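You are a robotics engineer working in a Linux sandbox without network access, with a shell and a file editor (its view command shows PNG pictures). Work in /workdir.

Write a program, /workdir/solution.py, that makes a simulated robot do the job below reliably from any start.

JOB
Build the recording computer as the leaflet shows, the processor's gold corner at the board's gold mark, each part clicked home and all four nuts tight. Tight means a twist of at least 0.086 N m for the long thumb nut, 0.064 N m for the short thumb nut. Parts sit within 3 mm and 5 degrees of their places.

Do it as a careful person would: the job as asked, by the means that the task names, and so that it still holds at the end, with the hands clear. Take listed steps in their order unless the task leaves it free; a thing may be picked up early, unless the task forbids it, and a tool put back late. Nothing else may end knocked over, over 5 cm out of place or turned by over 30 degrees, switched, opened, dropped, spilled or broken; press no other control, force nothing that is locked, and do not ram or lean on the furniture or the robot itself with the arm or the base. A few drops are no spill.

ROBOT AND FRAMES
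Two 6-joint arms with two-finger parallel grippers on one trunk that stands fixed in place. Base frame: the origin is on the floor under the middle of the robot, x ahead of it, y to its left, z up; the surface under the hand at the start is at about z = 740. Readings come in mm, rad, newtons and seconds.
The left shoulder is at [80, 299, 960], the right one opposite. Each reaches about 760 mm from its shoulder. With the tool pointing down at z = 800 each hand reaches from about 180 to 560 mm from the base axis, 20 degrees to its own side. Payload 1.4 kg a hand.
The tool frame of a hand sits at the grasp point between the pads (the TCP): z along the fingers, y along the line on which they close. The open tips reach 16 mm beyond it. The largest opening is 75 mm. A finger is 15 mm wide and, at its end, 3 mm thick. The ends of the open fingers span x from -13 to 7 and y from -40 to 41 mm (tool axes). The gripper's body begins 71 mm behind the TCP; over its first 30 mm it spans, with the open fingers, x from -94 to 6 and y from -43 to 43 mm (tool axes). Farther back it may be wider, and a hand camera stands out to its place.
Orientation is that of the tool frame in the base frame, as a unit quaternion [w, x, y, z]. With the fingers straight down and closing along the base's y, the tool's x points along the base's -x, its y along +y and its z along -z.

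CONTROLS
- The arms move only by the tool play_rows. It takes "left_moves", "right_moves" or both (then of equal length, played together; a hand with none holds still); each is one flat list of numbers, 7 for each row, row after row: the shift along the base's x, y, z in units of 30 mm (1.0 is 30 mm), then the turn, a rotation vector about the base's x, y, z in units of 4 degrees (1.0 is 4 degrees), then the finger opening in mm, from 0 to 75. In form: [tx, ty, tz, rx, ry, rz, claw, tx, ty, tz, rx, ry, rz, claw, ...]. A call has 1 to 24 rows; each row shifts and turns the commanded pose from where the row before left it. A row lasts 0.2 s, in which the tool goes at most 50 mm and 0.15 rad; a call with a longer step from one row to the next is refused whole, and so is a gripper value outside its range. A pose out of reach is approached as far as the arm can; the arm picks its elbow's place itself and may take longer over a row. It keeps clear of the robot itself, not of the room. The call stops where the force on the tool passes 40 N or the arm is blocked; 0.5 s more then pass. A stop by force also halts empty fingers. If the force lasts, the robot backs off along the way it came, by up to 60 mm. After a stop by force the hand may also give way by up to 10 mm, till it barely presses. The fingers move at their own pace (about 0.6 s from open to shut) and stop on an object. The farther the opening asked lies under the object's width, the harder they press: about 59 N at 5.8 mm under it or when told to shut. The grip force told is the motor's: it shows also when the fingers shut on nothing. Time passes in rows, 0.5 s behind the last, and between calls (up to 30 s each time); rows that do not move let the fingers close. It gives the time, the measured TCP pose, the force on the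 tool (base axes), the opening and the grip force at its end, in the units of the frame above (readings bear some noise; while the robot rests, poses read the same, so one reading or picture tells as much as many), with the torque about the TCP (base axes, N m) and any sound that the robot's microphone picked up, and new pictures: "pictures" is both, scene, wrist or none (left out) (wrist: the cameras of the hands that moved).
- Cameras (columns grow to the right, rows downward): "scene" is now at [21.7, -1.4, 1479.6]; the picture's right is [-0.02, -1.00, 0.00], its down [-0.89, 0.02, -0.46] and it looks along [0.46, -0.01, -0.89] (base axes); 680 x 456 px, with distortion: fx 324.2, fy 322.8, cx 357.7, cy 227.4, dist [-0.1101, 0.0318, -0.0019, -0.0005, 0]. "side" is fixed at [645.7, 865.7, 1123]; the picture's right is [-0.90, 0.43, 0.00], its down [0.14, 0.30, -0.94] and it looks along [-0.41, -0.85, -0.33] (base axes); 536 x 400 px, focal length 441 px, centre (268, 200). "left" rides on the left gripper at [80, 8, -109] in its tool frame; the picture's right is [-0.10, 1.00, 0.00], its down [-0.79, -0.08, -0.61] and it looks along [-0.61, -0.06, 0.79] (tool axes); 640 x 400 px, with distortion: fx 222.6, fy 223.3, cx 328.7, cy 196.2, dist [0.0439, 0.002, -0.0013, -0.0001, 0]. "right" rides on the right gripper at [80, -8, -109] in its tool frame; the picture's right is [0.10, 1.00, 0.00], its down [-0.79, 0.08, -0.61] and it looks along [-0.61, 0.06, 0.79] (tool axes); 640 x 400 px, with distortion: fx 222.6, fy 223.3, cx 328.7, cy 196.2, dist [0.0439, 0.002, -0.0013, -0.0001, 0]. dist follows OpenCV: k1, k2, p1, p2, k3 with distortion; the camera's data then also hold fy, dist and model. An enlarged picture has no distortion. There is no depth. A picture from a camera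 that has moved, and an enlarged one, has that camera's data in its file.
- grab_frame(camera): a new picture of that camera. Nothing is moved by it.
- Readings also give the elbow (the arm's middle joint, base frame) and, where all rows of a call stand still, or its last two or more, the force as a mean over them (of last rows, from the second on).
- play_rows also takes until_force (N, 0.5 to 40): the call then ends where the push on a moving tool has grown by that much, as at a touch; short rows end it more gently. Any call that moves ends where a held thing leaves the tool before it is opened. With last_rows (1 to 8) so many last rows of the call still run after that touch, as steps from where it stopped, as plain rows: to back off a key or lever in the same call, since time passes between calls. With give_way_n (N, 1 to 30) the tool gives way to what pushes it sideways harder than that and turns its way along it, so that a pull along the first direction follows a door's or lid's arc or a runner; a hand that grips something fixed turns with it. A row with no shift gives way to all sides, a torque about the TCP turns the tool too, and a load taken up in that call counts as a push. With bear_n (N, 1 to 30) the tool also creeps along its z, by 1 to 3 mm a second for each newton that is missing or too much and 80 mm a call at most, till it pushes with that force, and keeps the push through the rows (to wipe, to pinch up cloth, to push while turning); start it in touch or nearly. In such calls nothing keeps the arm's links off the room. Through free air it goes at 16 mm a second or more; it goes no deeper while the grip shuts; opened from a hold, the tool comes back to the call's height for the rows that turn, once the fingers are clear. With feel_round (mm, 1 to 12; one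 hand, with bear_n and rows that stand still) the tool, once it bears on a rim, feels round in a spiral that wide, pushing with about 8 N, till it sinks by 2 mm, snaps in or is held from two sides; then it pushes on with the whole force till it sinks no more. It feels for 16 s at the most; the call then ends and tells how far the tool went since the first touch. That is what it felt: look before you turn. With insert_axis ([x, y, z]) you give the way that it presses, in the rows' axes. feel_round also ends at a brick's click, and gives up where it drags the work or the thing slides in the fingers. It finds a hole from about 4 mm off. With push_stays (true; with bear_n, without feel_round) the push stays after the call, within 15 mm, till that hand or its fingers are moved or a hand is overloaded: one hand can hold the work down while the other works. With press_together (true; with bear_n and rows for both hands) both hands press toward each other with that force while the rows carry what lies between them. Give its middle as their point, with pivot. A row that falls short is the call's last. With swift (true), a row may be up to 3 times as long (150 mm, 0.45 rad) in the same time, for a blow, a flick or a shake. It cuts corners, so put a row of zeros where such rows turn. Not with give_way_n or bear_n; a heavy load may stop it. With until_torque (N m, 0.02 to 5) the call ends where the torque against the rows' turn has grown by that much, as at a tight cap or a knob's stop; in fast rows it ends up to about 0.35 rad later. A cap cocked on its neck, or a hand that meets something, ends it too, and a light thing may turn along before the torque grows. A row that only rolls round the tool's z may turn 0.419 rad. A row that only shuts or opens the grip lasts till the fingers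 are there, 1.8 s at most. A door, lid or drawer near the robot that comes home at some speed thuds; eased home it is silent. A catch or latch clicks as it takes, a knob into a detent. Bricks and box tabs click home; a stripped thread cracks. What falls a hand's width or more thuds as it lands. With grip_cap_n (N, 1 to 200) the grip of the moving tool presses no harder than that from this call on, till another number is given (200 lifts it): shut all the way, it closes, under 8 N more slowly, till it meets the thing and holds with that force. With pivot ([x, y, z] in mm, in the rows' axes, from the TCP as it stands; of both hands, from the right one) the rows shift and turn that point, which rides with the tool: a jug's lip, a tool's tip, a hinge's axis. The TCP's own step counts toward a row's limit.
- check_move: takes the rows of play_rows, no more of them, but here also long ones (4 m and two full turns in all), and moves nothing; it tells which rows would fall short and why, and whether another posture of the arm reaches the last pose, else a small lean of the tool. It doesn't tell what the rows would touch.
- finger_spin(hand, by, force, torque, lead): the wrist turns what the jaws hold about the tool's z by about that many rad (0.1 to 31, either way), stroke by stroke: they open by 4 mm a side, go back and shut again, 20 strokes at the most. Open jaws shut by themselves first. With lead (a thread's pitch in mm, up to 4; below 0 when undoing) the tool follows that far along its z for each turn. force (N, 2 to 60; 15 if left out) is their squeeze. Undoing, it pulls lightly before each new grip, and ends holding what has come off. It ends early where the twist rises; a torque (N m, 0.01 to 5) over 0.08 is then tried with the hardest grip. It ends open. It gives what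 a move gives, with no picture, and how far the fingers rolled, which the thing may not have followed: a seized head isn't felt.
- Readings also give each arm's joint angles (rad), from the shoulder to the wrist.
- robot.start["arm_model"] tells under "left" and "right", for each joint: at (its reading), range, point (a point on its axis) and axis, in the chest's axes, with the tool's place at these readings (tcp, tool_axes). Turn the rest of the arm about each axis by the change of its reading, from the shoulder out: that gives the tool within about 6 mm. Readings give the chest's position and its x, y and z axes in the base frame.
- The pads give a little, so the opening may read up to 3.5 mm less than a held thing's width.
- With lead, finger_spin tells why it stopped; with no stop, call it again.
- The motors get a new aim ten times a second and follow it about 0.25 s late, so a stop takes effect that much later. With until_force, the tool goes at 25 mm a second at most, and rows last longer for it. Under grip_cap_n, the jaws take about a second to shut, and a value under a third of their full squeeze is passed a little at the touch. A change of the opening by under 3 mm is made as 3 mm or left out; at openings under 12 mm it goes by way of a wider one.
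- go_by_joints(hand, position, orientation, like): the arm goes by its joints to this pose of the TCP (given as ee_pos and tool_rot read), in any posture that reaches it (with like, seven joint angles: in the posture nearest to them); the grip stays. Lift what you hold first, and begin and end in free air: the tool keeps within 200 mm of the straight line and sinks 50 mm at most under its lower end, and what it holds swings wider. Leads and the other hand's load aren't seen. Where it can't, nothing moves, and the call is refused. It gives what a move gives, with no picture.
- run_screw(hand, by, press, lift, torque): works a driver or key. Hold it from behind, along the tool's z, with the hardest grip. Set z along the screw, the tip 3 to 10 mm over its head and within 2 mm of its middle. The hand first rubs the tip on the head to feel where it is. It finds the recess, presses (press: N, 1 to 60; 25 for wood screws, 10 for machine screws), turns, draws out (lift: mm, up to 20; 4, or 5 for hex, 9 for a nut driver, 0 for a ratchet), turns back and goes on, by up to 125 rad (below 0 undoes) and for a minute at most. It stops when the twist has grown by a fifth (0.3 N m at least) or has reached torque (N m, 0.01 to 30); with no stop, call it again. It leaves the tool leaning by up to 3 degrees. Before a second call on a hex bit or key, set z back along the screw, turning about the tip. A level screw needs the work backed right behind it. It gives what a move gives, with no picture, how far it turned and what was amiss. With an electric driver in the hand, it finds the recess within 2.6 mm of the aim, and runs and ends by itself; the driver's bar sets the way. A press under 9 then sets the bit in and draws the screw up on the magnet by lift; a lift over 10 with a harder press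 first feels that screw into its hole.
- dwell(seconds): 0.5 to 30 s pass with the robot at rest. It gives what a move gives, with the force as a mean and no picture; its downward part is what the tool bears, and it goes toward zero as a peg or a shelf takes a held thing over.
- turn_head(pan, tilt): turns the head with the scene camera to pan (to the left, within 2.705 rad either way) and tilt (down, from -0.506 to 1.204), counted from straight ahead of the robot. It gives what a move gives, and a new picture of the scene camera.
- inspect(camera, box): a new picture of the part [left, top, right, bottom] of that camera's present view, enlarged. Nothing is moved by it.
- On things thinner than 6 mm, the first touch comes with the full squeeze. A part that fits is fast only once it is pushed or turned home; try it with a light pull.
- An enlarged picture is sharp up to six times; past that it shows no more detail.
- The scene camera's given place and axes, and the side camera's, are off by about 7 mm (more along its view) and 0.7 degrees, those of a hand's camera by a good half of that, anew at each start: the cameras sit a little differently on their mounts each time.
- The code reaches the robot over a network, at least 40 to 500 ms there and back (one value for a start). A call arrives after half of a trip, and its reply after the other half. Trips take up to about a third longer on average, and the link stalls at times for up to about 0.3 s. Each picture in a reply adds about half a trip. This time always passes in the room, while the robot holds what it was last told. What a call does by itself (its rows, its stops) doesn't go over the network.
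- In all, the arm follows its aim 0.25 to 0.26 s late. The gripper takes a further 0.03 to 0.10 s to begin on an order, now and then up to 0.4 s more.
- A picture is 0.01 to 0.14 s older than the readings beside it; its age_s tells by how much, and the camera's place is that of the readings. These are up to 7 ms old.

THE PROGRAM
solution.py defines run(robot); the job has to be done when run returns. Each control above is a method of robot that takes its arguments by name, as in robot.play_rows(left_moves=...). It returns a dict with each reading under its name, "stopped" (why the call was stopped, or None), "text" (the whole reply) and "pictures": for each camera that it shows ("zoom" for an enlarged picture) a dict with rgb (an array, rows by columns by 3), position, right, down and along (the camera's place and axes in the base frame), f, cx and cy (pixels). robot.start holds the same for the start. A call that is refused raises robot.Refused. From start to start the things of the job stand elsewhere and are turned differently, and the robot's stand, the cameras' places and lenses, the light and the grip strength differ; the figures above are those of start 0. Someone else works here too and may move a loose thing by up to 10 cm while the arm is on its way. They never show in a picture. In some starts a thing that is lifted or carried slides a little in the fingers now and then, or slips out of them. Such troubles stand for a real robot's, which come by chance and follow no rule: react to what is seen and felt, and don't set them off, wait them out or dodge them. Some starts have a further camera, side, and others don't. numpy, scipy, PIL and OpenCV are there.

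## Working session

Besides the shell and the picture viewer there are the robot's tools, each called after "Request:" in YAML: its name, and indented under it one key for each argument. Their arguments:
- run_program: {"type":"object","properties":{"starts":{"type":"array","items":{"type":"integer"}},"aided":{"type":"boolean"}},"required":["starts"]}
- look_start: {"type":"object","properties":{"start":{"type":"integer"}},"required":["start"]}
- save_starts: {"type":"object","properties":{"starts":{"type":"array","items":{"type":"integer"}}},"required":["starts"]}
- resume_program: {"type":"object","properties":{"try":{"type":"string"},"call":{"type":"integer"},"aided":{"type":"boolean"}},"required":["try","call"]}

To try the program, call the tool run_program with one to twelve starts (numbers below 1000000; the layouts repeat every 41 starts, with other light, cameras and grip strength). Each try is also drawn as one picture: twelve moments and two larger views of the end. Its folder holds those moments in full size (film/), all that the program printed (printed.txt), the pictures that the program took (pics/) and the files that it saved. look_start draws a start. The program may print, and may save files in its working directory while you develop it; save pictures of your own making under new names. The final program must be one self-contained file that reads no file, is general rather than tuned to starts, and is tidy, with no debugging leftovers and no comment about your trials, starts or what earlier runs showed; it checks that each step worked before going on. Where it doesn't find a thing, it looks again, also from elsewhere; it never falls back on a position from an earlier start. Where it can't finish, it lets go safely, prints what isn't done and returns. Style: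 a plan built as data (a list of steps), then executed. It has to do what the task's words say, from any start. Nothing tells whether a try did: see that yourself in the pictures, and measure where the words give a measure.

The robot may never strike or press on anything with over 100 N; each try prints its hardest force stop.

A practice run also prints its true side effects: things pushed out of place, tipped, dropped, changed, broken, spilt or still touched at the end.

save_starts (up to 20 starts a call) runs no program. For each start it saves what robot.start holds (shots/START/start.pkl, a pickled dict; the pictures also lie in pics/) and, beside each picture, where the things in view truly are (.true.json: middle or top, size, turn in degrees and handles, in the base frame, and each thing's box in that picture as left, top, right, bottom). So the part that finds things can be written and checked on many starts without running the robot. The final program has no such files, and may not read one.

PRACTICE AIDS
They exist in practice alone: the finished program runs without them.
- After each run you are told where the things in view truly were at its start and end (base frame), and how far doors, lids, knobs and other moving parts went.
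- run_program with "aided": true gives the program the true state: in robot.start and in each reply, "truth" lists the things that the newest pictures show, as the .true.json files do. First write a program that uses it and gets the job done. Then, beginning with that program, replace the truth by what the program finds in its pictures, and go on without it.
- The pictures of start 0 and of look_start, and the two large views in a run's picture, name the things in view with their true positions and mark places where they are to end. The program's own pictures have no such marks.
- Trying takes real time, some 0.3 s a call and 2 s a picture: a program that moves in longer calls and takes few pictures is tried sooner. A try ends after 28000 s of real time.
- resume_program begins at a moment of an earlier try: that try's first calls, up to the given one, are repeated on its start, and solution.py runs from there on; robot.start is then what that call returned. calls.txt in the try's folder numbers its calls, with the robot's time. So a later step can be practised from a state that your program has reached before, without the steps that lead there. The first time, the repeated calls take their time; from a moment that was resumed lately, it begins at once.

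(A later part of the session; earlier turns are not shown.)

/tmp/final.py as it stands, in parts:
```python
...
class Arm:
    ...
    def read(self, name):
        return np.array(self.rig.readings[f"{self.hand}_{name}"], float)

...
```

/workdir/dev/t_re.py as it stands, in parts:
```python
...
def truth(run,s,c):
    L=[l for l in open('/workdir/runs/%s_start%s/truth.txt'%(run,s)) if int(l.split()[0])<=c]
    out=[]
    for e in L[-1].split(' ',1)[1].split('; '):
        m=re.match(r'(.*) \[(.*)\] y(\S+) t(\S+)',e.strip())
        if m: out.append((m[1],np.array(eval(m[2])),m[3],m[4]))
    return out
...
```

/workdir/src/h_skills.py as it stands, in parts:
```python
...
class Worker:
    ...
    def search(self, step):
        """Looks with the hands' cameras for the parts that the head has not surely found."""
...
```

```bash
cd /workdir; sed -n '66,310p' src/e_arm.py
```

```text
    pitch = np.array([-side * np.sin(q[0]), np.cos(q[0]), 0])
    hinges = [pitch, pitch, pitch, side * np.cross(pitch, unit(places[3] - places[2])), side * T[:3, 2]]
    levers = [weights[k:] @ (centres[k:] - places[min(k, 3)]) for k in range(5)]
    return np.r_[0, (np.cross(levers, -Z) * hinges).sum(1)]


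class Calibration:
    """A Kalman filter on how the true pose of a tool differs from the pose that is read.

    Its state holds six values each for the arm's base, the joints' offsets, their sag, the tool,
    and a rest in each joint that is forgotten as the arm moves on.
    """
    MEAN = np.r_[np.zeros(12), rad([0.03, 0.03, 0.08, 0.5, 0.7, 0.5]), np.zeros(12)]
    SPREAD = np.r_[rad([1] * 3), [9] * 3, rad([2.5] * 6), rad([0.01, 0.03, 0.06, 0.3, 0.3, 0.1]),
                   rad([0.5] * 3), [1.5] * 3, rad([0.12] * 6)]

    def __init__(self, side, q):
        self.side = side
        self.q = q
        self.heading = np.zeros(6)
        self.state = self.MEAN.copy()
        self.cover = np.diag(self.SPREAD ** 2)

    def slip(self, q, state, torques=0):
        """True joint angles less those read, while the joints push on something with these torques."""
        offset, sag, _, rest = state[6:].reshape(4, 6)
        load = gravity(self.side, q) - torques
        lean = np.tanh(load / 0.08)
        return offset + sag * load + PLAY * (lean - (1 - abs(lean)) * self.heading) + rest

    def true_pose(self, state=None, q=None):
        """The true pose of the tool when these joint angles are read."""
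        state, q = self.state if state is None else state, self.q if q is None else q
        middle = tool_pose(self.side, q + self.slip(q, state))
        return nudged(np.eye(4), state[:6]) @ middle @ nudged(np.eye(4), state[18:24])

    def bare_joints(self, T):
        return joints_for(self.side, inv(nudged(np.eye(4), self.state[:6])) @ T @ inv(nudged(np.eye(4), self.state[18:24])))

    def joints(self, T, torques=0):
        """The joint angles that are read when the tool truly is at T."""
        q = self.bare_joints(T)
        return q - self.slip(q, self.state, torques)

    def room(self, T):
        """The room that the joints have left when the tool truly is at these poses."""
        bare = self.bare_joints(T)
        read = bare - self.state[6:12] - self.state[12:18] * (0, 8, 5.5, 0, 0, 0)
        wrist = T[..., :3, 3] - T[..., :3, :3] @ WRIST_TO_TOOL
        room = np.array(np.min([room_of(read), room_of(bare), (wrist[..., 0] - 100) / 400], axis=0))
        bent = (room > 0) & (bare[..., 2] > 2.1)
        room[bent] = np.minimum(room[bent], fold(self.side, bare[bent], T[bent]) / 200)
        return room[()]

    def moved(self, q):
        change, self.q = q - self.q, q
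        self.heading = np.clip(self.heading + change / PLAY, -1, 1)
        keep = np.r_[np.ones(24), np.full(6, np.exp(-norm(change) / 0.8 - min(5 * norm(change), 0.02)))]
        self.state *= keep
        self.cover = self.cover * np.outer(keep, keep) + np.diag((1 - keep ** 2) * self.SPREAD ** 2)

    def slopes(self, state, mount):
        here = self.true_pose(state) @ mount
        steps = np.diag(1e-3 * self.SPREAD)
        return np.array([step_to(here, self.true_pose(state + step) @ mount) for step in steps]).T / steps.diagonal()

    def doubt(self, mount):
        """How many mm a point of the hand may be from where it is taken to be."""
        J = self.slopes(self.state, mount)[3:]
        return float(np.sqrt(np.trace(J @ self.cover @ J.T)))

    def observe(self, mount, seen, cover):
        """Takes in where a point of the hand was seen; False if that is too unlikely."""
        state = self.state
        for _ in range(2):
            J = self.slopes(state, mount)
            miss = step_to(self.true_pose(state) @ mount, seen) + J @ (state - self.state)
            total = J @ self.cover @ J.T + cover
            gain = np.linalg.solve(total, J @ self.cover).T
            state = self.state + gain @ miss
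        if miss @ np.linalg.solve(total, miss) > 150:
            return False
        self.state, self.cover = state, self.cover - gain @ total @ gain.T
        return True


# ---------------------------------------------------------------- an arm

def between(A, B, mm, angle):
    """Poses on the straight way from A to B, in steps no longer than given."""
    step = step_to(A, B)
    count = max(1, math.ceil(norm(step[3:]) / mm), math.ceil(norm(step[:3]) / angle))
    return [nudged(A, step * k / count) for k in range(1, count + 1)]


class Arm:
    """One arm, moved and read in true poses."""

    def __init__(self, rig, hand):
        self.rig = rig
        self.hand = hand
        self.side = HANDS[hand]
        self.command = self.reading
        self.trail = np.zeros(6)
        self.opening = 75.0
        self.lens = rig.lenses[hand]
        self.mount = inv(self.reading) @ self.lens.pose
        self.calibration = Calibration(self.side, joints_for(self.side, self.reading))
        self.held = None
        self.hold = None            # the held thing's pose in the tool's frame
        self.grasped = None         # the hold as it was taken, by how many degrees that may be off, and the opening then

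    def read(self, name):
        return np.array(self.rig.readings[f"{self.hand}_{name}"], float)

    @property
    def reading(self):
        return at(turn(Rotation.from_quat(np.roll(self.read("tool_rot"), -1)).as_rotvec()), self.read("ee_pos"))

    @property
    def width(self):
        return float(self.read("grip_width"))

    @property
    def pose(self):
        return self.calibration.true_pose()

    @property
    def doubt(self):
        return self.calibration.doubt(self.mount @ shift(z=250))

    def bodies(self, T, opening=None):
        """The hand, the wrist and the forearm with the tool at a pose."""
        opening = max(self.opening, self.width) if opening is None else opening
        q = self.calibration.bare_joints(T)
        _, elbow, wrist, _ = joint_places(self.side, q)
        link = T @ shift(*-WRIST_TO_TOOL) @ turn(Z * -self.side * q[5]) @ turn(X * self.side * (PI / 2 - q[4]))
        return hand_bodies(T, opening) + [(WRIST_SHAPE, link), (FOREARM_SHAPE, at(swing(Z, elbow - wrist), wrist))]

    def screens(self):
        """All of the arm as it stands."""
        shoulder, elbow, _, _ = joint_places(self.side, self.calibration.q)
        return self.bodies(self.pose, self.width) + [(UPPER_ARM_SHAPE, at(swing(Z, elbow - shoulder), shoulder))]

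    def trunk_gap(self, T):
        """The gap between the hand and the trunk as the robot itself reckons it, from its readings."""
        return clearance(hand_bodies(tool_pose(self.side, self.calibration.joints(T)), 75), [TRUNK_BODY], 30)

    def update(self):
        self.calibration.moved(joints_for(self.side, self.reading))
        if self.held:
            self.held.pose = self.pose @ self.hold

    def play(self, commands, opening=None, **options):
        """Plays one row for each commanded pose. Gives the last reply."""
        self.opening = self.opening if opening is None else float(np.clip(opening, 0, 75))
        commands = [T for A, B in zip([self.command] + commands, commands) for T in between(A, B, 48, 0.147)]
        for first in range(0, len(commands), 24):
            path = [self.command] + commands[first:first + 24]
            steps = [step_to(A, B) for A, B in zip(path, path[1:])]
            rows = [float(v) for step in steps for v in (*step[3:] / 30, *step[:3] / rad(4), self.opening)]
            reply = self.rig.call("play_rows", **{self.hand + "_moves": rows}, **options)
            self.command = path[-1]
            short = re.search(r"out of reach.*?row (\d+):.*?short by ([\d.]+) mm", reply["text"])
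            if short and not reply["stopped"]:
                row = int(short[1])
                self.command = nudged(path[row], -steps[row - 1] * min(float(short[2]) / (norm(steps[row - 1][3:]) + 0.1), 1))
                reply = {**reply, "stopped": "out of reach"}
            elif "lies on the row" in reply["text"]:
                path = [T for A, B in zip(path, path[1:]) for T in between(A, B, 0.3, 0.005)]
                self.command = min(path, key=lambda T: sum(apart(T, self.reading)))
            elif reply["stopped"]:
                self.command = self.reading
            PLAYED(self, len(steps), reply)  # dev
            if reply["stopped"]:
                break
        return reply

    def command_for(self, T, force=0):
        """The command under which the tool truly is at a pose while the plug of the held part pushes with a force."""
        torques = 0
        if np.any(force):
            q, plug = self.calibration.bare_joints(T), apply(self.hold, self.held.kind.plug)
            places = np.array([apply(tool_pose(self.side, q + step), plug) for step in 1e-3 * np.eye(7, 6)])
            torques = (places[:6] - places[6]) @ force
        return nudged(tool_pose(self.side, self.calibration.joints(T, torques) + GIVE * torques), self.trail)

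    def follow(self, poses, opening=None, **options):
        """Goes through true poses, a row for each."""
        return self.play([self.command_for(T) for T in poses], opening, **options)

    def go(self, T, pace=12.0, opening=None, **options):
        """Goes straight to a pose at so many mm a row."""
        return self.follow(between(self.pose, T, pace, pace / 250), opening, **options)

    def settle(self, T, mm):
        """Corrects the command until the tool rests within about so many mm of a pose."""
        for count in range(9):
            miss = step_to(self.pose, T)
            if max(norm(miss[3:] * (1, 1, 0.6)), 70 * norm(miss[:3])) < mm + 0.05 * count:
                break
            self.trail = np.clip(self.trail + np.clip(0.6 * miss, -TRAIL / 5, TRAIL / 5), -TRAIL, TRAIL)
            if self.follow([T])["stopped"] or norm(self.read("force")) > 22:
                self.trail = np.zeros(6)
                break

    def grip(self, opening, force=200):
        return self.play([self.command], opening, grip_cap_n=force)

    def has_hold(self):
        """Whether the held thing is still between the pads."""
        return abs(self.width - self.grasped[2]) < max(1.5, 0.1 * self.grasped[2]) and self.width > 0.2 * self.grasped[2]

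    def picture(self, box, tool=None):
        """An enlarged picture by the hand's camera, with the tool at its own pose unless one is given."""
        shot, tool = self.rig.inspect(self.hand, box), self.pose if tool is None else tool
        screens = finger_bodies(tool, self.width) + [OVERHANG]
        return Picture(shot["rgb"], shot["f"], (shot["cx"], shot["cy"]), tool @ self.mount, screens)

    def close_up(self, points, tool=None):
        tool = self.pose if tool is None else tool
        return self.picture(self.lens.box(apply(inv(tool @ self.mount), points), 4), tool)

    def find_mount(self):
        """Finds the camera's place on the hand from the outline of the fingers."""
        views = []
        for opening in (40, 75):
            self.grip(opening)
            picture = self.picture(self.lens.box(apply(inv(self.mount), [(0, -52, 0), (0, 52, 0)]), 0))
            picture.pose, picture.screens = self.mount, []
            views.append((finger_outline(self.width), picture))
        tries = []
        for x, y in itertools.product((-8, -4, 0, 4, 8), (-6, -2, 2, 6)):
            T, total = shift(x, y), 0.0
            for reaches, (shape, picture) in zip(((3, 1.5), (1.5,), (1.5,)), views + views[:1]):
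                T, share, _ = fit(shape, T, [picture], [], spread(0.4, 5), reaches, np.eye(4))
                total += share
            tries.append((total, T))
        total, T = max(tries, key=lambda entry: entry[0])
        prior, guess = spread(0.25, 5), np.eye(4)
        for shape, picture in views:
            T, share, prior = fit(shape, T, [picture], [], prior, (0.8, 0.5), guess)
            guess = T
        self.mount = inv(T) @ self.mount
        return share
```

```bash
cd /workdir/dev; cat > t_stk2.py <<'E'
"""every peck of a stick: tilt, true offset from where it ended, slip after it"""
import sys,re,glob,os,numpy as np
from t_re import truth
rows=[]
for d in sorted(glob.glob('/workdir/runs/04[012]_start*')):
    run,s=re.search(r'(\d+)_start(\d+)',d).groups()
    L=open(d+'/log.txt').read().splitlines()
    marks=[i for i,l in enumerate(L) if l.startswith('=====')]+[len(L)]
    for a,b in zip(marks,marks[1:]):
        if 'memory stick' not in L[a]: continue
        seg=L[a:b]; pecks=[]; tilt=None
        for i,l in enumerate(seg):
            m=re.match(r' travel (\w+) \d+ \[(.*?)\] tilt (\d+)',l)
            if m: hand,pos,tilt=m[1][0],np.array(m[2].split(),float),int(m[3])
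            if l.startswith(' lower'):
                c=int(re.search(r'@(\d+)',l)[1]); snap=next((x.split()[1] for x in seg[i+1:i+9] if x.startswith('  press') and 'snap' in x),None)
                j=next((k for k in range(i+1,len(seg)) if seg[k].startswith(' lower') or 'TROUBLE' in seg[k]),len(seg))
                slip=next((re.findall(r'\[(.*?)\|',x)[-1] for x in seg[i+1:j] if x.strip().startswith('hold')),'') if not snap else ''
                pecks.append((c,hand,tilt,pos,snap,slip))
        if not pecks: continue
        cend=int(re.search(r'@(\d+)',L[b])[1]) if b<len(L) else 99999
        def rel(c,pos):
            T=truth(run,s,c); f=[e for e in T if 'frame' in e[0]][0]
            st=min((e for e in T if 'memory' in e[0]),key=lambda e:np.linalg.norm(e[1][:2]-pos[:2])+0.2*abs(e[1][2]-790)); return st,f
        try:
            st,f=rel(pecks[-1][0],pecks[-1][3]); se,fe=rel(cend,st[1])
            out=[]
            for c,hand,tilt,pos,snap,slip in pecks[:8]:
                st,f=rel(c,se[1]); dd=(st[1]-f[1])-(se[1]-fe[1]); aa=np.radians(float(f[2])); al=np.array([-np.sin(aa),np.cos(aa)]); al*=np.sign(al[0]) if abs(al[0])>.5 else np.sign(al[1]); ac=np.array([-al[1],al[0]])
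                out.append('%s%d al%+.1f ac%+.1f t%s %s'%(hand,tilt,dd[:2]@al,dd[:2]@ac,st[3],'OK'+snap if snap else 'slip '+slip))
            if len(pecks)>1 or pecks[0][2]>20: print(run,s,L[a][21:30],'X' if abs(al[0])>.5 else 'Y',' || '.join(out))
            rows.append((pecks[0][2],len(pecks)))
        except Exception as e: print(run,s,'err',e)
rows=np.array(rows)
for lo,hi in ((0,8),(8,20),(20,37),(37,90)):
    r=rows[(rows[:,0]>=lo)&(rows[:,0]<hi)]; print(lo,hi,len(r),np.bincount(np.minimum(r[:,1],9)))
E
python t_stk2.py 2>&1 | cut -c1-420
```

```text
040 32  stick 3  X l0 al-1.0 ac+0.0 t0 slip -0.0 2.9 -0.2 || l0 al+1.0 ac-0.0 t0 OK12
040 33  stick 2  X l29 al+0.0 ac+0.0 t0 slip -0.0 0.7 0.0 || l29 al-1.0 ac-0.1 t3 slip 0.1 1.1 -0.0 || l30 al+0.0 ac+0.0 t3 slip 0.0 -0.2 0.1 || l30 al+0.0 ac+0.0 t3 slip 0.2 1.4 -0.1 || l30 al+0.0 ac+0.0 t3 slip 0.1 0.6 -0.0 || l30 al+0.0 ac+0.0 t3 OK24
040 33  stick 4  X l29 al-2.0 ac-0.2 t1 slip -0.0 1.1 -0.1 || l29 al-1.0 ac-0.1 t1 OK24
040 34  stick 4  X l30 al-1.0 ac-0.1 t1 slip 0.0 2.3 0.0 || l29 al-2.0 ac-0.2 t2 slip 0.1 2.8 0.1 || l30 al+1.4 ac-2.9 t1 slip 0.1 -0.9 -0.0 || l33 al-2.1 ac+0.7 t1 slip 0.0 3.3 -0.0 || l33 al-4.1 ac+0.5 t1 slip 0.0 3.3 0.1 || l36 al-0.9 ac-1.1 t1 slip 0.0 3.1 0.1 || l39 al-2.1 ac+0.7 t2 slip -0.1 3.9 0.0 || l41 al-2.9 ac-1.4 t2 slip 
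040 37  stick 1  X l15 al+3.3 ac-1.5 t1 slip 0.0 -3.3 -0.1 || l15 al+1.1 ac-0.8 t1 OK12
040 38  stick 2  X l29 al+0.0 ac+0.0 t1 OK16
040 38  stick 4  X l30 al-2.0 ac+0.0 t1 slip -0.1 2.4 0.1 || l29 al+0.0 ac+1.0 t1 slip -0.1 2.5 0.1 || l32 al-1.0 ac+1.0 t1 slip 0.0 3.3 0.0 || l35 al-3.0 ac+0.0 t1 slip 0.0 3.4 0.0 || l38 al-2.0 ac+1.0 t2 slip -0.1 2.8 -0.0 || l39 al+1.0 ac+1.0 t3 OK20
040 39  stick 2  X l30 al+0.0 ac+0.0 t1 OK20
040 39  stick 4  X l30 al+0.0 ac+0.0 t0 OK16
041 49  stick 4  X l44 al+1.0 ac-0.1 t0 OK16
041 49  stick 2  X l44 al-2.0 ac+0.1 t1 slip -0.0 0.2 0.1 || l44 al-1.0 ac+0.1 t1 slip -0.1 2.9 0.1 || l46 al-1.0 ac+0.1 t1 slip -0.1 3.8 0.1 || l47 al-2.0 ac+0.1 t2 slip 0.1 2.2 0.2 || l48 al-5.0 ac+0.3 t2 slip -0.0 1.8 0.0 || l48 al-2.0 ac+0.1 t2 slip -0.1 1.1 -0.1 || l50 al-4.0 ac+0.2 t2 slip -0.0 0.9 0.0 || l51 al-5.0 ac+0.3 t3 slip 
041 53  stick 4  X l0 al-2.1 ac+0.7 t0 slip 0.2 2.6 -0.0 || l0 al+0.0 ac+0.0 t1 OK12
041 63  stick 4  X l29 al-0.5 ac-1.9 t1 slip -0.0 -0.6 -0.0 || l29 al-1.0 ac+0.3 t1 slip 0.1 1.8 -0.0 || l28 al-1.7 ac-2.6 t1 slip -0.0 -1.4 -0.1 || l30 al-1.0 ac+0.3 t1 OK20
041 63  stick 2  X l30 al-1.0 ac+0.3 t1 OK20
041 64  stick 1  Y l0 al+1.0 ac+0.0 t1 slip -0.3 2.6 -0.0 || l0 al+0.0 ac+0.0 t0 OK9
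041 66  stick 1  X l29 al+0.0 ac+0.0 t1 OK16
041 66  stick 3  X l30 al+0.0 ac+0.0 t0 OK16
041 68  stick 2  Y l0 al+2.0 ac+0.1 t1 slip 0.0 2.5 0.1 || l0 al+0.0 ac+0.0 t0 OK12
041 73  stick 4  X l0 al-1.0 ac+0.0 t0 slip 0.2 1.6 0.2 || l0 al-1.0 ac+0.0 t0 slip 0.1 1.7 0.1 || l2 al+0.0 ac+0.0 t1 slip -0.1 2.3 -0.0 || l4 al-1.0 ac+0.0 t1 slip 0.1 2.2 0.1 || l6 al-2.0 ac+0.0 t1 slip -0.0 2.8 0.1 || l8 al+1.0 ac-1.0 t1 OK16
041 73  stick 2  X l15 al-2.0 ac+0.0 t1 slip 0.0 1.0 0.2 || l14 al-1.0 ac+0.0 t2 slip 0.0 1.6 0.0 || l16 al-1.0 ac+0.0 t1 OK12
041 73  stick 3  X l0 al-1.0 ac+0.0 t0 slip 0.1 2.6 -0.1 || l0 al+0.0 ac+0.0 t1 OK16
042 107  stick 1  X l29 al+0.0 ac+0.0 t0 OK9
042 107  stick 3  X l29 al+1.0 ac-0.1 t1 OK12
042 108  stick 4  Y l30 al+0.0 ac+0.0 t0 OK12
042 110  stick 4  X l0 al-1.0 ac-0.1 t1 slip 0.1 2.5 -0.1 || l0 al-1.0 ac-0.1 t2 slip -0.0 2.6 0.1 || l1 al-1.0 ac-0.1 t1 slip -0.2 2.5 0.0 || l4 al+1.0 ac+0.1 t1 OK12
042 112  stick 2  X l15 al-2.0 ac+0.0 t1 slip 0.0 1.4 -0.1 || l14 al-1.0 ac+0.0 t1 OK12
042 112  stick 4  X l29 al+0.0 ac+0.0 t3 OK9
042 83  stick 2  X l29 al-1.1 ac+0.9 t0 slip -0.1 3.4 0.0 || l30 al-1.1 ac+0.9 t0 slip -0.0 3.5 -0.1 || l33 al-1.1 ac+0.9 t0 slip -0.0 3.9 0.1 || l37 al-1.1 ac+0.9 t0 slip -0.0 -0.0 -0.0 || l41 al-1.1 ac+0.9 t0 slip -0.0 3.7 0.0 || l41 al-1.1 ac+0.9 t0 slip -0.1 4.6 -0.1 || l45 al-1.1 ac+0.9 t0 slip 0.1 3.5 -0.1 || l49 al-1.1 ac+0.9 t0 slip 
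042 83  stick 4  X r60 al+11.0 ac+7.6 t5 slip 0.0 1.9 -0.0 || r59 al+12.3 ac+5.8 t4 slip 0.1 -1.5 0.1 || r61 al+12.3 ac+5.8 t5 slip -0.1 -1.6 -0.0 || r60 al+12.3 ac+5.8 t5 slip 0.0 -1.1 -0.1 || r58 al+11.2 ac+6.6 t5 slip -0.1 -2.1 -0.1 || r57 al+10.2 ac+6.5 t5 slip 0.2 1.1 0.1 || r56 al+10.9 ac+8.6 t4 slip 0.0 1.5 0.0 || r57 al+10.2 ac+6.5 t4 slip 
042 89  stick 3  Y l15 al-1.0 ac-0.0 t0 slip -0.1 -1.2 -0.1 || l15 al+0.0 ac+0.0 t1 OK12
042 96  stick 4  X l29 al-1.0 ac+0.2 t1 OK16
042 96  stick 2  X l30 al-2.0 ac+0.4 t1 slip -0.1 2.4 0.0 || l30 al-2.2 ac-0.6 t1 slip 0.2 2.8 0.1 || l32 al-1.0 ac+0.2 t1 slip 0.0 1.9 -0.0 || l35 al-2.0 ac+0.4 t1 slip 0.1 1.9 -0.1 || l37 al-3.1 ac-0.4 t2 slip 0.1 1.4 -0.1 || l39 al+0.0 ac+0.0 t2 OK16
042 96  stick 3  X l30 al+0.0 ac+0.0 t0 OK16
0 8 49 [ 0 42  5  0  1  0  1]
8 20 69 [ 0 65  3  1]
20 37 19 [ 0 12  1  0  1  0  3  0  0  2]
37 90 3 [0 1 0 0 0 0 0 0 0 2]
```

```bash
cd /workdir; cat src/f_bench.py
```

```text
from e_arm import *

HEAD = {"pan": 0.03, "tilt": 1.08}
WIDE_VIEWS = [80, 0, 560, 300], [0, 0, 640, 400]
SEEN = 0.45         # the share of its edges that has to be found for a thing to count as seen


# ---------------------------------------------------------------- what is known of the table

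class Bench:
    """The things on the table and the looks by which they are kept track of. The head's camera sets the world's axes."""

    def __init__(self, rig, kinds):
        self.rig = rig
        self.kinds = kinds
        self.things = []
        self.lost = []              # things that have fallen or have gone from their places
        self.ghosts = []            # bodies that a close look showed not to be there
        self.head = self.frame = self.home = self.rim = self.earlier = self.table_chart = self.board_chart = None

    def bodies(self, *but):
        return [thing.body for thing in self.things if thing not in but]

    def loose(self, *kinds):
        """The parts, of these kinds or of any, that are not built in yet."""
        return [thing for thing in self.things if thing.kind in (kinds or self.kinds) and thing.seat is None]

    def missing(self):
        return list((Counter(self.kinds) - Counter(thing.kind for thing in self.things)).elements())

    def on_table(self, points, margin):
        """Which points lie among the things that stood on the table, and so surely over it."""
        return (points[:, :2] @ self.rim[:, :2].T + self.rim[:, 2]).max(1) < -margin

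    def move_frame(self, pose):
        self.frame.pose = self.board_chart.frame = flat(*pose[:2, 3], yaw_of(pose))
        for thing in self.things:
            if thing.seat is not None:
                thing.pose = self.frame.pose @ thing.seat

    def holder(self):
        return next((arm for arm in self.rig.arms if arm.held), None)

    def screens(self):
        """What of the robot itself may stand in the way of the head's camera."""
        return [body for arm in self.rig.arms for body in arm.screens()] + [TRUNK_BODY]

    def head_view(self, points):
        """An enlarged picture of these points by the head's camera."""
        shot = self.rig.inspect("scene", self.rig.lenses["scene"].box(apply(inv(self.head), points), 2))
        return Picture(shot["rgb"], shot["f"], (shot["cx"], shot["cy"]), self.head, self.screens())

    def follow_frame(self):
        """Makes sure that the frame lies where it did, or follows it if it has slid."""
        frame = self.frame
        pose, share, _ = fit(FRAME.shape, frame.pose, [self.head_view(frame.surround(0))], self.bodies(frame),
                             spread((0.01, 0.01, 2), (5, 5, 0.02)), (6, 3, 1.5, 1))
        LOG("  frame %.2f" % share, ST(frame.pose, pose))
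        if share < 0.6 * SEEN:
            raise Astray("the frame has moved")
        if np.dot(apart(pose, frame.pose), (1, 2.5)) > 0.7:
            self.move_frame(pose)

    def panorama(self):
        """The whole table at the head camera's sharpest."""
        lens = self.rig.lenses["scene"]
        grid = np.array(list(itertools.product(np.arange(150, 781, 30), np.arange(-660, 721, 30), (TABLE, TABLE + 60))))
        pixels = lens.pixels(apply(inv(self.head), grid))
        pixels = pixels[((pixels > 0) & (pixels < lens.size)).all(1)]
        width, height = (math.ceil(v / 6) for v in lens.size)
        tiles = []
        for top in range(int(pixels[:, 1].min()), int(pixels[:, 1].max()) - 8, height - 6):
            columns = pixels[(pixels[:, 1] >= top) & (pixels[:, 1] < top + height), 0]
            count = math.ceil((np.ptp(columns) - 8) / (width - 8))
            for left in np.linspace(columns.min(), columns.max() - width, count).astype(int).tolist():
                shot = self.rig.inspect("scene", [left, top, left + width, top + height])
                tiles.append(Picture(shot["rgb"], shot["f"], (shot["cx"], shot["cy"]), self.head))
        whole = mosaic(tiles)
        whole.screens = self.screens()
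        return whole

    def first_view(self):
        """Turns the head to the table, finds the frame and levels the world's axes by it."""
        self.head = camera_pose(self.rig.call("turn_head", **HEAD)["pictures"]["scene"])
        self.rig.call("dwell", seconds=2)
        picture = self.panorama()
        found = Finder(picture, []).find(FRAME)
        if not found:
            raise Trouble("the frame is not to be seen")
        self.frame = Thing(FRAME, flat(*found.pose[:2, 3], yaw_of(found.pose)), Rest(-Z, 8.6, 0.1, 0.2))
        self.head = picture.pose = self.frame.pose @ inv(found.pose) @ self.head
        self.home = self.frame.pose[0, 3]
        self.board_chart = Chart([picture], self.frame.pose, pm(122), pm(122), BOARD_TOP, 0.5, 16)
        return picture

    def later_view(self):
        """Looks again, and finds the frame again."""
        picture = self.panorama()
        found = Finder(picture, []).near(FRAME, self.frame.middle, 200, [self.frame.rest])
        if found and found.score > 0.35:
            self.move_frame(found.pose)
        return picture

    def survey(self):
        """Finds all loose things with the head's camera, anew where they are not as they were, and charts the table."""
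        picture = self.later_view() if self.frame else self.first_view()
        DUMP("survey", picture, self.things, self.lost, self.ghosts, self.frame, self.kinds, self.earlier and self.earlier.rgb)  # dev
        held = [arm.held for arm in self.rig.arms]
        former = [thing for thing in self.things[1:] if thing.seat is None and thing not in held]
        self.things = [self.frame] + [thing for thing in self.things[1:] if thing not in former]
        finder = Finder(picture, self.bodies(), self.ghosts)
        beyond = flat(*self.frame.pose[:2, 3] + (250, 0), 0)
        foot = finder.find(LEAFLET_FOOT, [beyond[:3, 3]], 200, 0.3)
        self.things += [Thing(LEAFLET, foot.pose if foot else beyond, LEAFLET.rests[0]), finder.brink(self.frame)]
        parts = [thing for thing in former if thing.kind in self.kinds]
        kept = [thing for thing in parts if hidden(picture.screens, picture.eye, thing.surround(0)).mean() > 0.4
                or finder.confirms(thing, parts)]
        self.lost += [thing for thing in parts if thing not in kept]
        self.things += kept
        if self.earlier:
            racks = [thing.body for thing in former if thing.kind.shape in FLOORS]
            self.find_strays(StrayFinder(picture, self.bodies() + racks, self.ghosts, self.earlier))
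        self.earlier = self.earlier or finder.view
        finder.bodies = self.bodies()
        self.things += finder.parts(self.missing())
        finder.bodies.append((TRUNK, shift(14)))
        self.things += finder.furniture(self.frame, [thing for thing in self.things if thing.seat is None and thing not in held], former)
        self.lost = [thing for thing in self.lost if thing.kind in self.missing()]
        if self.rim is None:
            feet = [thing.middle for thing in self.things if thing.kind is not BRINK]
            self.rim = ConvexHull(np.vstack(feet + [apply(self.frame.pose, FRAME.shape.corners[0] * 0.9)])[:, :2]).equations
        self.table_chart = Chart([picture], np.eye(4), (130, 860), (-700, 760), TABLE, 1.0, 36)
        self.table_chart.forget(picture, self.bodies() + picture.screens)
        LOG("survey", [(t.kind.name, round(t.score, 2)) for t in self.things if 0 < t.score < 0.6], "missing", [k.name for k in self.missing()])
        SHOT(picture.cut(np.array([[160, -560, 740], [160, 600, 740], [760, 620, 740], [760, -550, 740]]), 1.0), self.bodies(), "survey")

    def find_strays(self, finder, reach=np.inf):
        """Looks for the missing parts, each round the place where it was lost."""
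        for kind in self.missing():
            lost = next((thing for thing in self.lost[::-1] if thing.kind is kind), None)
            found = lost and finder.stray(kind, lost.spot, reach)
            if found:
                self.things.append(found)
                self.lost.remove(lost)

    def strike_off(self, thing):
        self.things.remove(thing)
        self.lost.append(thing)

    def dismiss(self, thing):
        self.ghosts.append(thing.body)
        self.strike_off(thing)

    def look(self, arm):
        """A picture by a hand's camera; it also tells the arm where it truly is."""
        pictures, doubt = functools.cache(lambda k: arm.picture(WIDE_VIEWS[k])), arm.doubt
        for reach, k in itertools.product(sorted({float(np.clip(3 * doubt, 5, 40)), 40.0}), (0, 1)):
            picture = pictures(k)
            picture.pose = arm.pose @ arm.mount
            count, cover = locate(picture, [self.table_chart, self.board_chart], self.bodies(), reach, 4, 15)
            before = arm.pose  # dev
            placed = count >= (25 if reach > 12 else 10) and arm.calibration.observe(
                arm.mount, picture.pose, 2 * cover + np.linalg.inv(spread(0.04, 0.15)))
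            LOG("  look", arm.hand, round(doubt, 1), round(reach), "full" * k, count, placed, ST(before, arm.pose))
            if placed:
                break
        arm.update()
        picture = pictures(0)
        picture.pose, picture.screens = arm.pose @ arm.mount, finger_bodies(arm.pose, arm.width) + [OVERHANG]
        return picture

    def sight(self, arm, thing, mm, others=()):
        """Fits a resting thing, known to about so many mm, to a close-up and other pictures; True if it is there."""
        picture = arm.close_up(thing.surround(2 * mm + 4))
        tries, blur = [], np.linalg.inv(spread(0.1 * arm.doubt, 0.6 * arm.doubt))
        for turned in (False, True):
            for other in thing.variants(turned):
                prior = np.linalg.inv(np.linalg.inv(other.slack(np.degrees(mm / thing.kind.shape.ball()[1]), mm)) + blur)
                guess = other.settled() if other.rest.mm < 2 else other.unearthed()
                pose, share = recognise([picture, *others], thing.kind.shape, guess, self.bodies(thing), prior)
                pose = pose @ turn(Z * -yaw_of(inv(guess) @ pose) * (thing.kind.folds == 0))
                share *= clearance([(thing.kind.shape, pose)], [(FRAME_BULK, self.frame.pose)], 0) > -5
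                tries.append((share - 0.04 * (apart(guess, pose)[0] / mm + turned), share, pose, other.rest))
            _, share, pose, rest = max(tries, key=lambda entry: entry[0])
            if not 0.3 < share < 0.74:
                break
            mm = 5
        LOG("  sight", thing.kind.name, [(round(t[0], 2), round(t[1], 2)) for t in sorted(tries, key=lambda t: -t[0])[:3]], len(tries), rest.down, rest.height, ST(thing.pose, pose))
        for one in (picture, *others): SHOT(one, [(thing.kind.shape, pose)], "sight")  # dev
        if share > SEEN:
            thing.pose, thing.rest, thing.eye, thing.score = pose, rest, picture.eye, 1.0
        return share > SEEN

    def sight_held(self, arm, giver, guess, mm):
        """The pose of the thing in the giver's hand, as the other arm sees it."""
        thing = giver.held
        picture = arm.close_up(thing.surround(2 * mm + 4, guess))
        picture.screens += hand_bodies(guess @ inv(giver.hold), giver.width)
        pose, share = recognise([picture], thing.kind.shape, guess, [], spread_in(arm.pose @ shift(z=30), guess, 0.4 * mm, mm))
        LOG("  sight held %.2f" % share, ST(guess, pose))
        SHOT(picture, [(thing.kind.shape, pose)], "air")
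        if share < SEEN:
            raise Trouble(f"the {thing.kind.name} is not to be made out in the other hand")
        return pose

    def seek(self, picture, thing):
        """Looks for a thing round its last place; it is struck off if it is not found."""
        finder = Finder(picture, self.bodies(thing))
        found = finder.find(thing.kind, [finder.behind(thing.middle)], 45, 0.55)
        if not found or thing.rest.rare:
            found = best_of([found, StrayFinder(picture, self.bodies(thing), ()).stray(thing.kind, thing.middle, 70)], 0.48)
        DUMP("seek", picture, self.things, thing)  # dev
        LOG("  seek", thing.kind.name, found and (round(found.score, 2), ST(thing.pose, found.pose)))
        SHOT(picture, [(found or thing).body], "seek")
        if found:
            self.things[self.things.index(thing)] = found
        else:
            self.dismiss(thing)
        return found

    def verify(self, arm, picture, thing):
        """Checks a doubtful find from close by, and forgets it if it is not there."""
        if self.sight(arm, thing, 5):
            return
        found = self.seek(picture, thing)
        if found and not self.sight(arm, found, 5):
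            self.dismiss(found)
        self.lost = [other for other in self.lost if other not in (thing, found) or thing.rest.rare]

    def check_hold(self, arm, pictures):
        """Fits the held thing to pictures, as it was taken or as it may have slipped."""
        thing, tool = arm.held, arm.pose
        shape, others = thing.kind.shape, self.bodies(thing)
        taken, doubt, width = arm.grasped
        guess = tool @ taken

        def slack(degrees, mm):
            return spread_in(tool @ shift(z=10), guess, (0.4, degrees, 0.4), (mm, 0.25, mm))

        pose, share, _ = fit(shape, thing.pose, pictures, others, slack(doubt, 0.7 + doubt / 2), (2, 1.2, 0.7), guess)
        slipped, better = recognise(pictures, shape, guess, others, slack(4, 3))
        if better < 1.2 * SEEN:
            slipped, better = max((slipped, better), recognise(pictures, shape, guess, others, slack(12, 7)), key=lambda entry: entry[1])
        pads = inv(pose) @ tool @ shift(z=10)
        margin = min(0.03 + np.dot(apart(pose @ pads, slipped @ pads), (0.018, 0.006)), 0.15)
        LOG("  hold %.2f %.2f" % (share, better), ST(taken, inv(tool) @ pose), ST(taken, inv(tool) @ slipped), "SLIP" if better > share + margin else "")
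        if better > share + margin:
            pose, share, arm.grasped = slipped, better, (inv(tool) @ slipped, 1.0, width)
        arm.hold = inv(tool) @ pose
        arm.update()
        for picture in pictures: SHOT(picture, [thing.body, self.frame.body], "hold")  # dev
        if share < 0.7 * SEEN:
            raise Unseen(f"the {thing.kind.name} is not to be made out in the hand")

    def views(self, arm, points):
        """Close-ups of a spot on the frame by the hand and the head, and the frame's pose as that hand sees it."""
        wide, close, head = self.look(arm), arm.close_up(points), self.head_view(points)
        pose, share, _ = fit(FRAME.shape, self.frame.pose, [wide, close], self.bodies(self.frame),
                             spread((0.1, 0.1, 0.5), (1, 1, 0.3)), (2, 1, 0.6))
        LOG("  views %.2f" % share, ST(self.frame.pose, pose))
        if share < 0.6 * SEEN:
            raise Astray("the frame has moved")
        head.pose = pose @ inv(self.frame.pose) @ self.head
        return [close, head], pose

    def measure(self, arm, thing, seat, degrees, mm):
        """The pose, relative to its seat, of a part that has been let go on the frame; None if it is not there."""
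        pictures, frame = self.views(arm, thing.surround(10))
        guess = frame @ inv(self.frame.pose) @ thing.pose
        pose, share = recognise(pictures, thing.kind.shape, guess, self.bodies(thing), spread(degrees, mm))
        LOG("  measure %.2f" % share, ST(frame @ seat, pose))
        for picture in pictures: SHOT(picture, [(thing.kind.shape, pose)], "measure")  # dev
        return inv(frame @ seat) @ pose if share > 0.8 * SEEN else None
```

```bash
cd /workdir/dev; cat t_r.py; grep -n "=====\|TROUBLE\|route\|draw" ../runs/042_start114/log.txt | cut -c1-150 | sed -n '28,80p'
```

```text
"""t_r.py RUN START CALL [DX] [kind:N] : route for the step at a checkpoint; env AT=x,y,z,rest puts the first loose part of the kind there"""
from ck import *
from t_plan import desc,tilt
import g_planning
def setup(run,s,c,dx=0,name=None):
    w,step=ck(run,int(s),int(c)); b=w.bench
    b.things=[t for t in b.things if t is b.frame or t.seat is not None or t.kind is BRINK or t.kind is LEAFLET or clearance([t.body],[(FRAME_BULK,b.frame.pose)],0)>-5 or t in [a.held for a in w.rig.arms]]
    if dx: b.move_frame(shift(float(dx))@b.frame.pose)
    if name: step=next(p for p in PLAN if name in p.name)
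    if 'AT' in os.environ:
        x,y,r,yaw=eval(os.environ['AT']); b.things=[t for t in b.things if t.kind is not step.kind or t.seat is not None]
        b.things.append(Thing(step.kind,shift(x,y)@step.kind.resting(step.kind.rests[r],rad(yaw)),step.kind.rests[r]))
    return w,step
def why(p,where,n=10):
    b=p.bench; kind=p.kind; names={id(x.kind.shape):x.kind.name for x in b.things}; names[id(TRUNK)]='trunk'; names[id(TABLE_TOP)]='table'; rows=[]
    for hold in p.holds:
        c=p.costs(hold,where)[0]
        for k in np.flatnonzero(np.isfinite(c)):
            s=Stance(*hold,p.places[where][0],kind.likenesses[k],slant=.8*(where=='start')); B=s.arm.bodies(s.tool,opening_for(s.grasp,3))
            g=min((clearance([m],[o],12),['f','f','palm','wrist','fore'][i],names[id(o[0])]) for i,m in enumerate(B) for o in p.obstacles)
            rows.append((-min(g[0],s.trunk_gap(42)),s.arm.hand[0],tilt(s),'yaw %.0f'%np.degrees(np.arctan2(-s.tool[0,1],s.tool[1,1])),'room %.2f'%s.arm.calibration.room(s.tool),'top %.2f'%s.arm.calibration.room(s.away(42)@s.tool),'gap %.1f %s-%s'%g,'trunk %.0f'%s.trunk_gap(42),apply(s.grasp.pose,[.7,0,12]).round(),'c%.1f t%.1f b%.1f'%(c[k],p.tightness(s),p.blindness(s))))
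    for r in sorted(rows,key=lambda r:r[0])[:n]: print('  ',*r[1:])
    print(len(rows))
if __name__=='__main__':
    w,step=setup(*sys.argv[1:]); b=w.bench
    for t in [t for t in b.things if t.kind is step.kind and t.seat is None]:
      for least in (1,-2):
        t0=time.time(); p=Planner(b,t,b.frame.pose@step.seat,step.rise,least=least); cost,r=p.route()
        print(t.middle,'least',least,desc(r),'%.1f'%cost,r and [round(s.cost,1) for s in r],len(p.ends('start',p.holds)),len(p.ends('seat',p.holds)),'%.0fs'%(time.time()-t0))
        if least==1 and 'WHY' in os.environ: why(p,os.environ['WHY'],int(os.environ.get('NW',10)))
        if r: break
370:===== click in memory stick 3 @660/1320 cpu390
371:route 1.7 ['l1', 'l0'] @660/1320 cpu396
399:===== click in the chip cooler @703/1378 cpu402
400:route 0.0 ['l0', 'l0'] @703/1378 cpu407
428:===== bring the cards' slots into easy reach @750/1438 cpu414
430:draw 213.21069001168092 356.4675344345104 31.789309988319076 31.789309988319076 @751/1438 cpu414
434:  drawn 55.8 [-1.3  0.5  1.1] [0.1 -0.2 -0.1|0.3 -0.8 0.5]
435:  drawn 56.2 [-18.    0.4  -0.1] [1.1 4.7 0.7|6.4 0.8 0.3]
436:  drawn 56.2 [-19.5  -0.4  -0.9] [1.2 6.4 0.7|9.3 0.6 1.7]
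437:  drawn 56.6 [-18.8  -0.3  -0.4] [1.1 7.6 1.4|14.0 0.5 2.0]
438:  drawn 56.6 [-16.7  -1.3   0.7] [0.9 7.4 1.9|23.0 0.4 1.2]
439:  drawn 56.6 [-16.9   0.6   0.8] [1.0 7.7 1.9|31.4 1.2 1.1]
440:  drawn 56.9 [-20.2   2.4  -7.2] [0.9 7.0 1.9|38.1 0.7 0.1]
441:  drawn 56.9 [-20.2   2.4  -7.2] [0.9 7.0 1.9|38.1 0.7 0.1]
445:drawn by 32.7784560095202 @797/1477 cpu423
446:===== click in the graphics card @798/1485 cpu423
447:route 5.4 ['l22', 'la45', 'ra45', 'r15'] @798/1485 cpu428
488:===== click in the sound card @866/1590 cpu437
489:route inf @866/1590 cpu446
495:TROUBLE Trouble the sound card cannot be brought to its place as it lies @872/1612 cpu447
496:route inf @872/1612 cpu455
497:TROUBLE Trouble the sound card cannot be brought to its place as it lies @872/1612 cpu455
504:route 6.7 ['l16', 'la41', 'ra66', 'r15'] @877/1652 cpu511
514:TROUBLE Astray the sound card is not as it was seen @887/1665 cpu535
518:route inf @913/1690 cpu548
523:TROUBLE Trouble the sound card cannot be brought to its place as it lies @917/1706 cpu549
524:route inf @917/1706 cpu556
525:TROUBLE Trouble the sound card cannot be brought to its place as it lies @917/1706 cpu556
532:route inf @922/1746 cpu622
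533:TROUBLE Trouble the sound card cannot be brought to its place as it lies @922/1746 cpu622
536:===== screw on short nut 1 @924/1758 cpu622
537:route 2.8 ['r30', 'r30', 'l0', 'l0'] @924/1758 cpu639
600:===== screw on short nut 2 @1089/2061 cpu655
601:route 2.9 ['r30', 'r30', 'l0', 'l0'] @1089/2061 cpu667
665:===== bring the bays into easy reach @1253/2360 cpu683
667:draw 392.5178247251225 393.9406611903789 0.0 False @1254/2360 cpu683
668:===== click in drive 2 @1255/2361 cpu683
669:route 0.0 ['r0', 'r0'] @1255/2361 cpu696
704:===== click in drive 1 @1303/2436 cpu704
705:route 0.0 ['r1', 'r0'] @1303/2436 cpu715
```

```bash
cd /workdir/dev; sed -n '488,535p' ../runs/042_start114/log.txt | cut -c1-220; grep -n "sound" ../runs/042_start114/log.txt | head -5 | cut -c1-250; python - <<'E'
from t_re import truth
for c in (1,700,866,887,922):
    print(c,[(e[0],e[1],e[2],e[3]) for e in truth('042',114,c) if 'card' in e[0] or 'frame' in e[0]])
E
```

```text
===== click in the sound card @866/1590 cpu437
route inf @866/1590 cpu446
 travel right 43 [ 215. -560. 1000.] tilt 9 @866/1590 cpu446
 travel left 9 [247.1 558.  881.9] tilt 0 @868/1609 cpu446
  look left 1.8 6 90 True [0.1 -0.1 -0.1|0.4 0.6 0.0]
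  look left 0.4 5 88 True [0.0 -0.0 -0.0|0.0 0.0 -0.1]
  sight sound card [((0.73), (0.74))] 1 [0.  1.  0.3] 3 [2.3 -0.9 0.7|-0.6 0.1 0.2]
TROUBLE Trouble the sound card cannot be brought to its place as it lies @872/1612 cpu447
route inf @872/1612 cpu455
TROUBLE Trouble the sound card cannot be brought to its place as it lies @872/1612 cpu455
 travel left 1 [246.7 559.2 865. ] tilt 0 @872/1612 cpu455
  look left 0.8 5 81 True [-0.0 0.0 0.0|-0.1 -0.2 -0.0]
  stray sound card [(0.4), (0.47), (0.4), (0.38), (0.4), (0.25)] ((0.55), array([293.5, 559.8, 774.7]), array([ 0.4, -0.9, -0.2]), (0.0))
 travel left 2 [243.5 559.8 899.7] tilt 0 @874/1621 cpu506
  look left 1.1 5 90 True [-0.1 0.0 -0.1|0.2 -0.2 -0.3]
  sight sound card [((0.63), (0.7))] 1 [ 0.4 -0.9 -0.2] 0.0 [1.0 9.5 -1.6|7.3 0.3 -4.9]
route 6.7 ['l16', 'la41', 'ra66', 'r15'] @877/1652 cpu511
 travel left 5 [281.8 564.  845. ] tilt 16 @878/1652 cpu511
  look left 1.4 5 112 True [0.0 -0.1 -0.0|0.6 -0.1 0.1]
  sight sound card [((0.28), (0.4))] 1 [ 0.4 -0.9 -0.2] 0.0 [-9.8 -6.4 1.5|-11.2 13.9 13.6]
  sight sound card [((0.47), (0.63))] 1 [ 0.4 -0.9 -0.2] 0.0 [-9.9 0.7 -0.5|-16.5 10.6 5.0]
  look left 1.4 5 92 True [0.2 -0.1 -0.0|0.4 0.9 -0.2]
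  sight sound card [((0.18), (0.24))] 1 [ 0.4 -0.9 -0.2] 0.0 [-0.7 14.5 1.6|-5.5 1.0 10.4]
  sight sound card [((0.04), (0.28))] 1 [ 0.4 -0.9 -0.2] 0.0 [5.6 -3.9 0.5|-6.4 -0.2 20.6]
  stray sound card [(0.47), (0.36), (0.71), (0.7), (0.39), (0.47)] ((0.71), array([296. , 559.6, 758.5]), array([0.1, 1. , 0.3]), (2.1301032832545843))
  seek sound card ((0.71), '[-149.4 53.6 49.8|-1.8 -47.2 -26.2]')
TROUBLE Astray the sound card is not as it was seen @887/1665 cpu535
 travel left 9 [ 215.  560. 1000.] tilt 9 @887/1665 cpu535
  brink 0.00 212.0
survey [('card rack', (0.34)), ('pin board', (0.27))] missing [] @913/1690 cpu540
route inf @913/1690 cpu548
 travel left 8 [246.  559.6 883.5] tilt 0 @913/1690 cpu548
  look left 1.8 5 89 True [-0.0 -0.0 -0.1|0.2 -0.1 0.1]
  look left 0.4 5 91 True [-0.0 0.0 -0.0|-0.0 -0.0 -0.4]
  sight sound card [((0.71), (0.72))] 1 [0.1 1.  0.3] 2.1301032832545843 [1.2 -0.2 0.8|0.5 -1.6 -0.1]
TROUBLE Trouble the sound card cannot be brought to its place as it lies @917/1706 cpu549
route inf @917/1706 cpu556
TROUBLE Trouble the sound card cannot be brought to its place as it lies @917/1706 cpu556
 travel left 1 [246.5 559.1 865. ] tilt 0 @917/1706 cpu556
  look left 0.8 5 80 True [0.1 -0.1 0.0|-0.0 0.2 0.3]
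  stray sound card [(0.27), (0.51), (0.23), (0.18), (0.23), (0.28)] ((0.51), array([314.5, 558. , 759. ]), array([ 0.1, -1. , -0.2]), (0.0))
 travel left 2 [264.5 558.  884. ] tilt 0 @919/1715 cpu614
  look left 1.1 5 88 True [0.0 -0.0 0.1|0.1 0.1 0.1]
  sight sound card [((0.67), (0.72))] 1 [ 0.1 -1.  -0.2] 0.0 [0.8 9.0 -2.3|5.8 1.7 0.4]
route inf @922/1746 cpu622
TROUBLE Trouble the sound card cannot be brought to its place as it lies @922/1746 cpu622
FAILED click in the sound card @922/1746 cpu622
 travel left 8 [ 215.  560. 1000.] tilt 9 @922/1746 cpu622
488:===== click in the sound card @866/1590 cpu437
494:  sight sound card [((0.73), (0.74))] 1 [0.  1.  0.3] 3 [2.3 -0.9 0.7|-0.6 0.1 0.2]
495:TROUBLE Trouble the sound card cannot be brought to its place as it lies @872/1612 cpu447
497:TROUBLE Trouble the sound card cannot be brought to its place as it lies @872/1612 cpu455
500:  stray sound card [(0.4), (0.47), (0.4), (0.38), (0.4), (0.25)] ((0.55), array([293.5, 559.8, 774.7]), array([ 0.4, -0.9, -0.2]), (0.0))
1 [('open computer frame', array([313., 102., 791.]), '-89.0', '0'), ('graphics card', array([342., 411., 754.]), '-87.0', '76'), ('sound card', array([290., 567., 756.]), '-29.0', '106')]
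700 [('open computer frame', array([314., 102., 791.]), '-89.0', '0'), ('graphics card', array([340., 411., 754.]), '-87.0', '76'), ('sound card', array([290., 567., 756.]), '-29.0', '106')]
866 [('open computer frame', array([347., 101., 791.]), '-87.0', '0'), ('graphics card', array([280., 178., 801.]), '-88.0', '2'), ('sound card', array([290., 567., 756.]), '-29.0', '106')]
887 [('open computer frame', array([347., 101., 791.]), '-87.0', '0'), ('graphics card', array([280., 178., 801.]), '-88.0', '2'), ('sound card', array([290., 567., 756.]), '-29.0', '106')]
922 [('open computer frame', array([347., 101., 791.]), '-87.0', '0'), ('graphics card', array([280., 178., 801.]), '-88.0', '2'), ('sound card', array([290., 567., 756.]), '-29.0', '106')]
```

```bash
cd /workdir/dev; WHY=start NW=14 timeout 500 python t_r.py 042 114 866 2>&1 | cut -c1-200; sed -n '/^CARD_RESTS/,/^[A-Z_]* = /p' ../src/b_models.py;  sed -n '/^SOUND = /,/^SHORT_NUT/p' ../src/b_models.py
```

```text
===== click in the sound card @866/1590 cpu437
[297.12 557.97 756.94] least 1 NONE inf None 0 74 4s
   l 17 yaw -27 room 0.38 top 0.20 gap -7.2 f-card rack trunk 30 [100.  -4.  35.] c0.1 tinf b0.0
   l 17 yaw 153 room 0.22 top 0.17 gap -7.4 f-card rack trunk 30 [100.  -8.  35.] c0.1 tinf b0.0
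   l 30 yaw -27 room 0.43 top 0.42 gap -7.5 f-card rack trunk 30 [44. -1. 31.] c0.2 tinf b0.0
   l 25 yaw -27 room 0.22 top 0.02 gap -7.5 f-card rack trunk 30 [100.  -4.  35.] c0.3 tinf b0.0
   l 19 yaw -27 room 0.52 top 0.36 gap -7.5 f-card rack trunk 30 [70.  0. 35.] c0.1 tinf b0.0
   l 43 yaw -27 room 0.46 top 0.48 gap -7.6 f-card rack trunk 30 [100.  -8.  35.] c0.4 tinf b0.0
   l 25 yaw -27 room 0.24 top 0.03 gap -7.6 f-card rack trunk 30 [100.   0.  35.] c0.2 tinf b0.0
   l 19 yaw -27 room 0.51 top 0.34 gap -7.6 f-card rack trunk 30 [100.  -4.  35.] c0.1 tinf b0.0
   l 19 yaw 153 room 0.39 top 0.34 gap -7.6 f-card rack trunk 30 [70. -4. 35.] c0.1 tinf b0.0
   l 30 yaw -27 room 0.49 top 0.44 gap -7.6 f-card rack trunk 30 [70.  0. 35.] c0.2 tinf b0.0
   l 25 yaw 153 room 0.17 top 0.13 gap -7.7 f-card rack trunk 30 [70. -4. 35.] c0.3 tinf b0.0
   l 17 yaw 153 room 0.35 top 0.30 gap -7.7 f-card rack trunk 30 [44. -1. 31.] c0.1 tinf b0.0
   l 43 yaw -27 room 0.39 top 0.45 gap -7.7 f-card rack trunk 30 [70.  0. 35.] c0.4 tinf b0.0
   l 25 yaw 153 room 0.17 top 0.13 gap -7.7 f-card rack trunk 30 [70. -7. 35.] c0.3 tinf b0.0
64
[297.12 557.97 756.94] least -2 NONE inf None 0 84 4s
CARD_RESTS = [Rest(-Z, 9.1, 2, level=Y)] + [Rest(side * Y, 0, 6, 6) for side in (1, -1)] + [
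    Rest(unit(side * Y + lean * Z), 3, 8, 6, True) for side in (1, -1) for lean in (0.3, -0.3)]

FRAME = Kind("frame", frame_shape(), "green", 1, [Rest(-Z, 8.6 + dz, 0.3, 15) for dz in (0, -14, 14)])
SOUND = Kind("sound card", sound_shape(), "blue", 1, CARD_RESTS,
             [(Y, 12.3, [(x, -5.35, z) for x, z in ((64, 44), (80, 44), (105, 44), (64, 26), (105, 26))]),
              (Y, 1.6, [(42, 0, z) for z in (50, 56, 18)]),
              (Y, 1.6, [(x, 0, 61.4) for x in (50, 85, 115)], 1.2),
              (Z, 51.8, [(x, y, 35.3) for x in (70, 100) for y in (0, -4, -7.5)], 0.3, 7),
              (Z, 60.1, [(44, -1, 31.1)], 0.3)], (44, 0, 0))
SHORT_NUT = Kind("short nut", nut_shape(17, "gold"), "gold", 0, nut_rests(X), [(Y, 20, upright(10, 12.5), 0, 0, (37, 143, 217, 323))])
```

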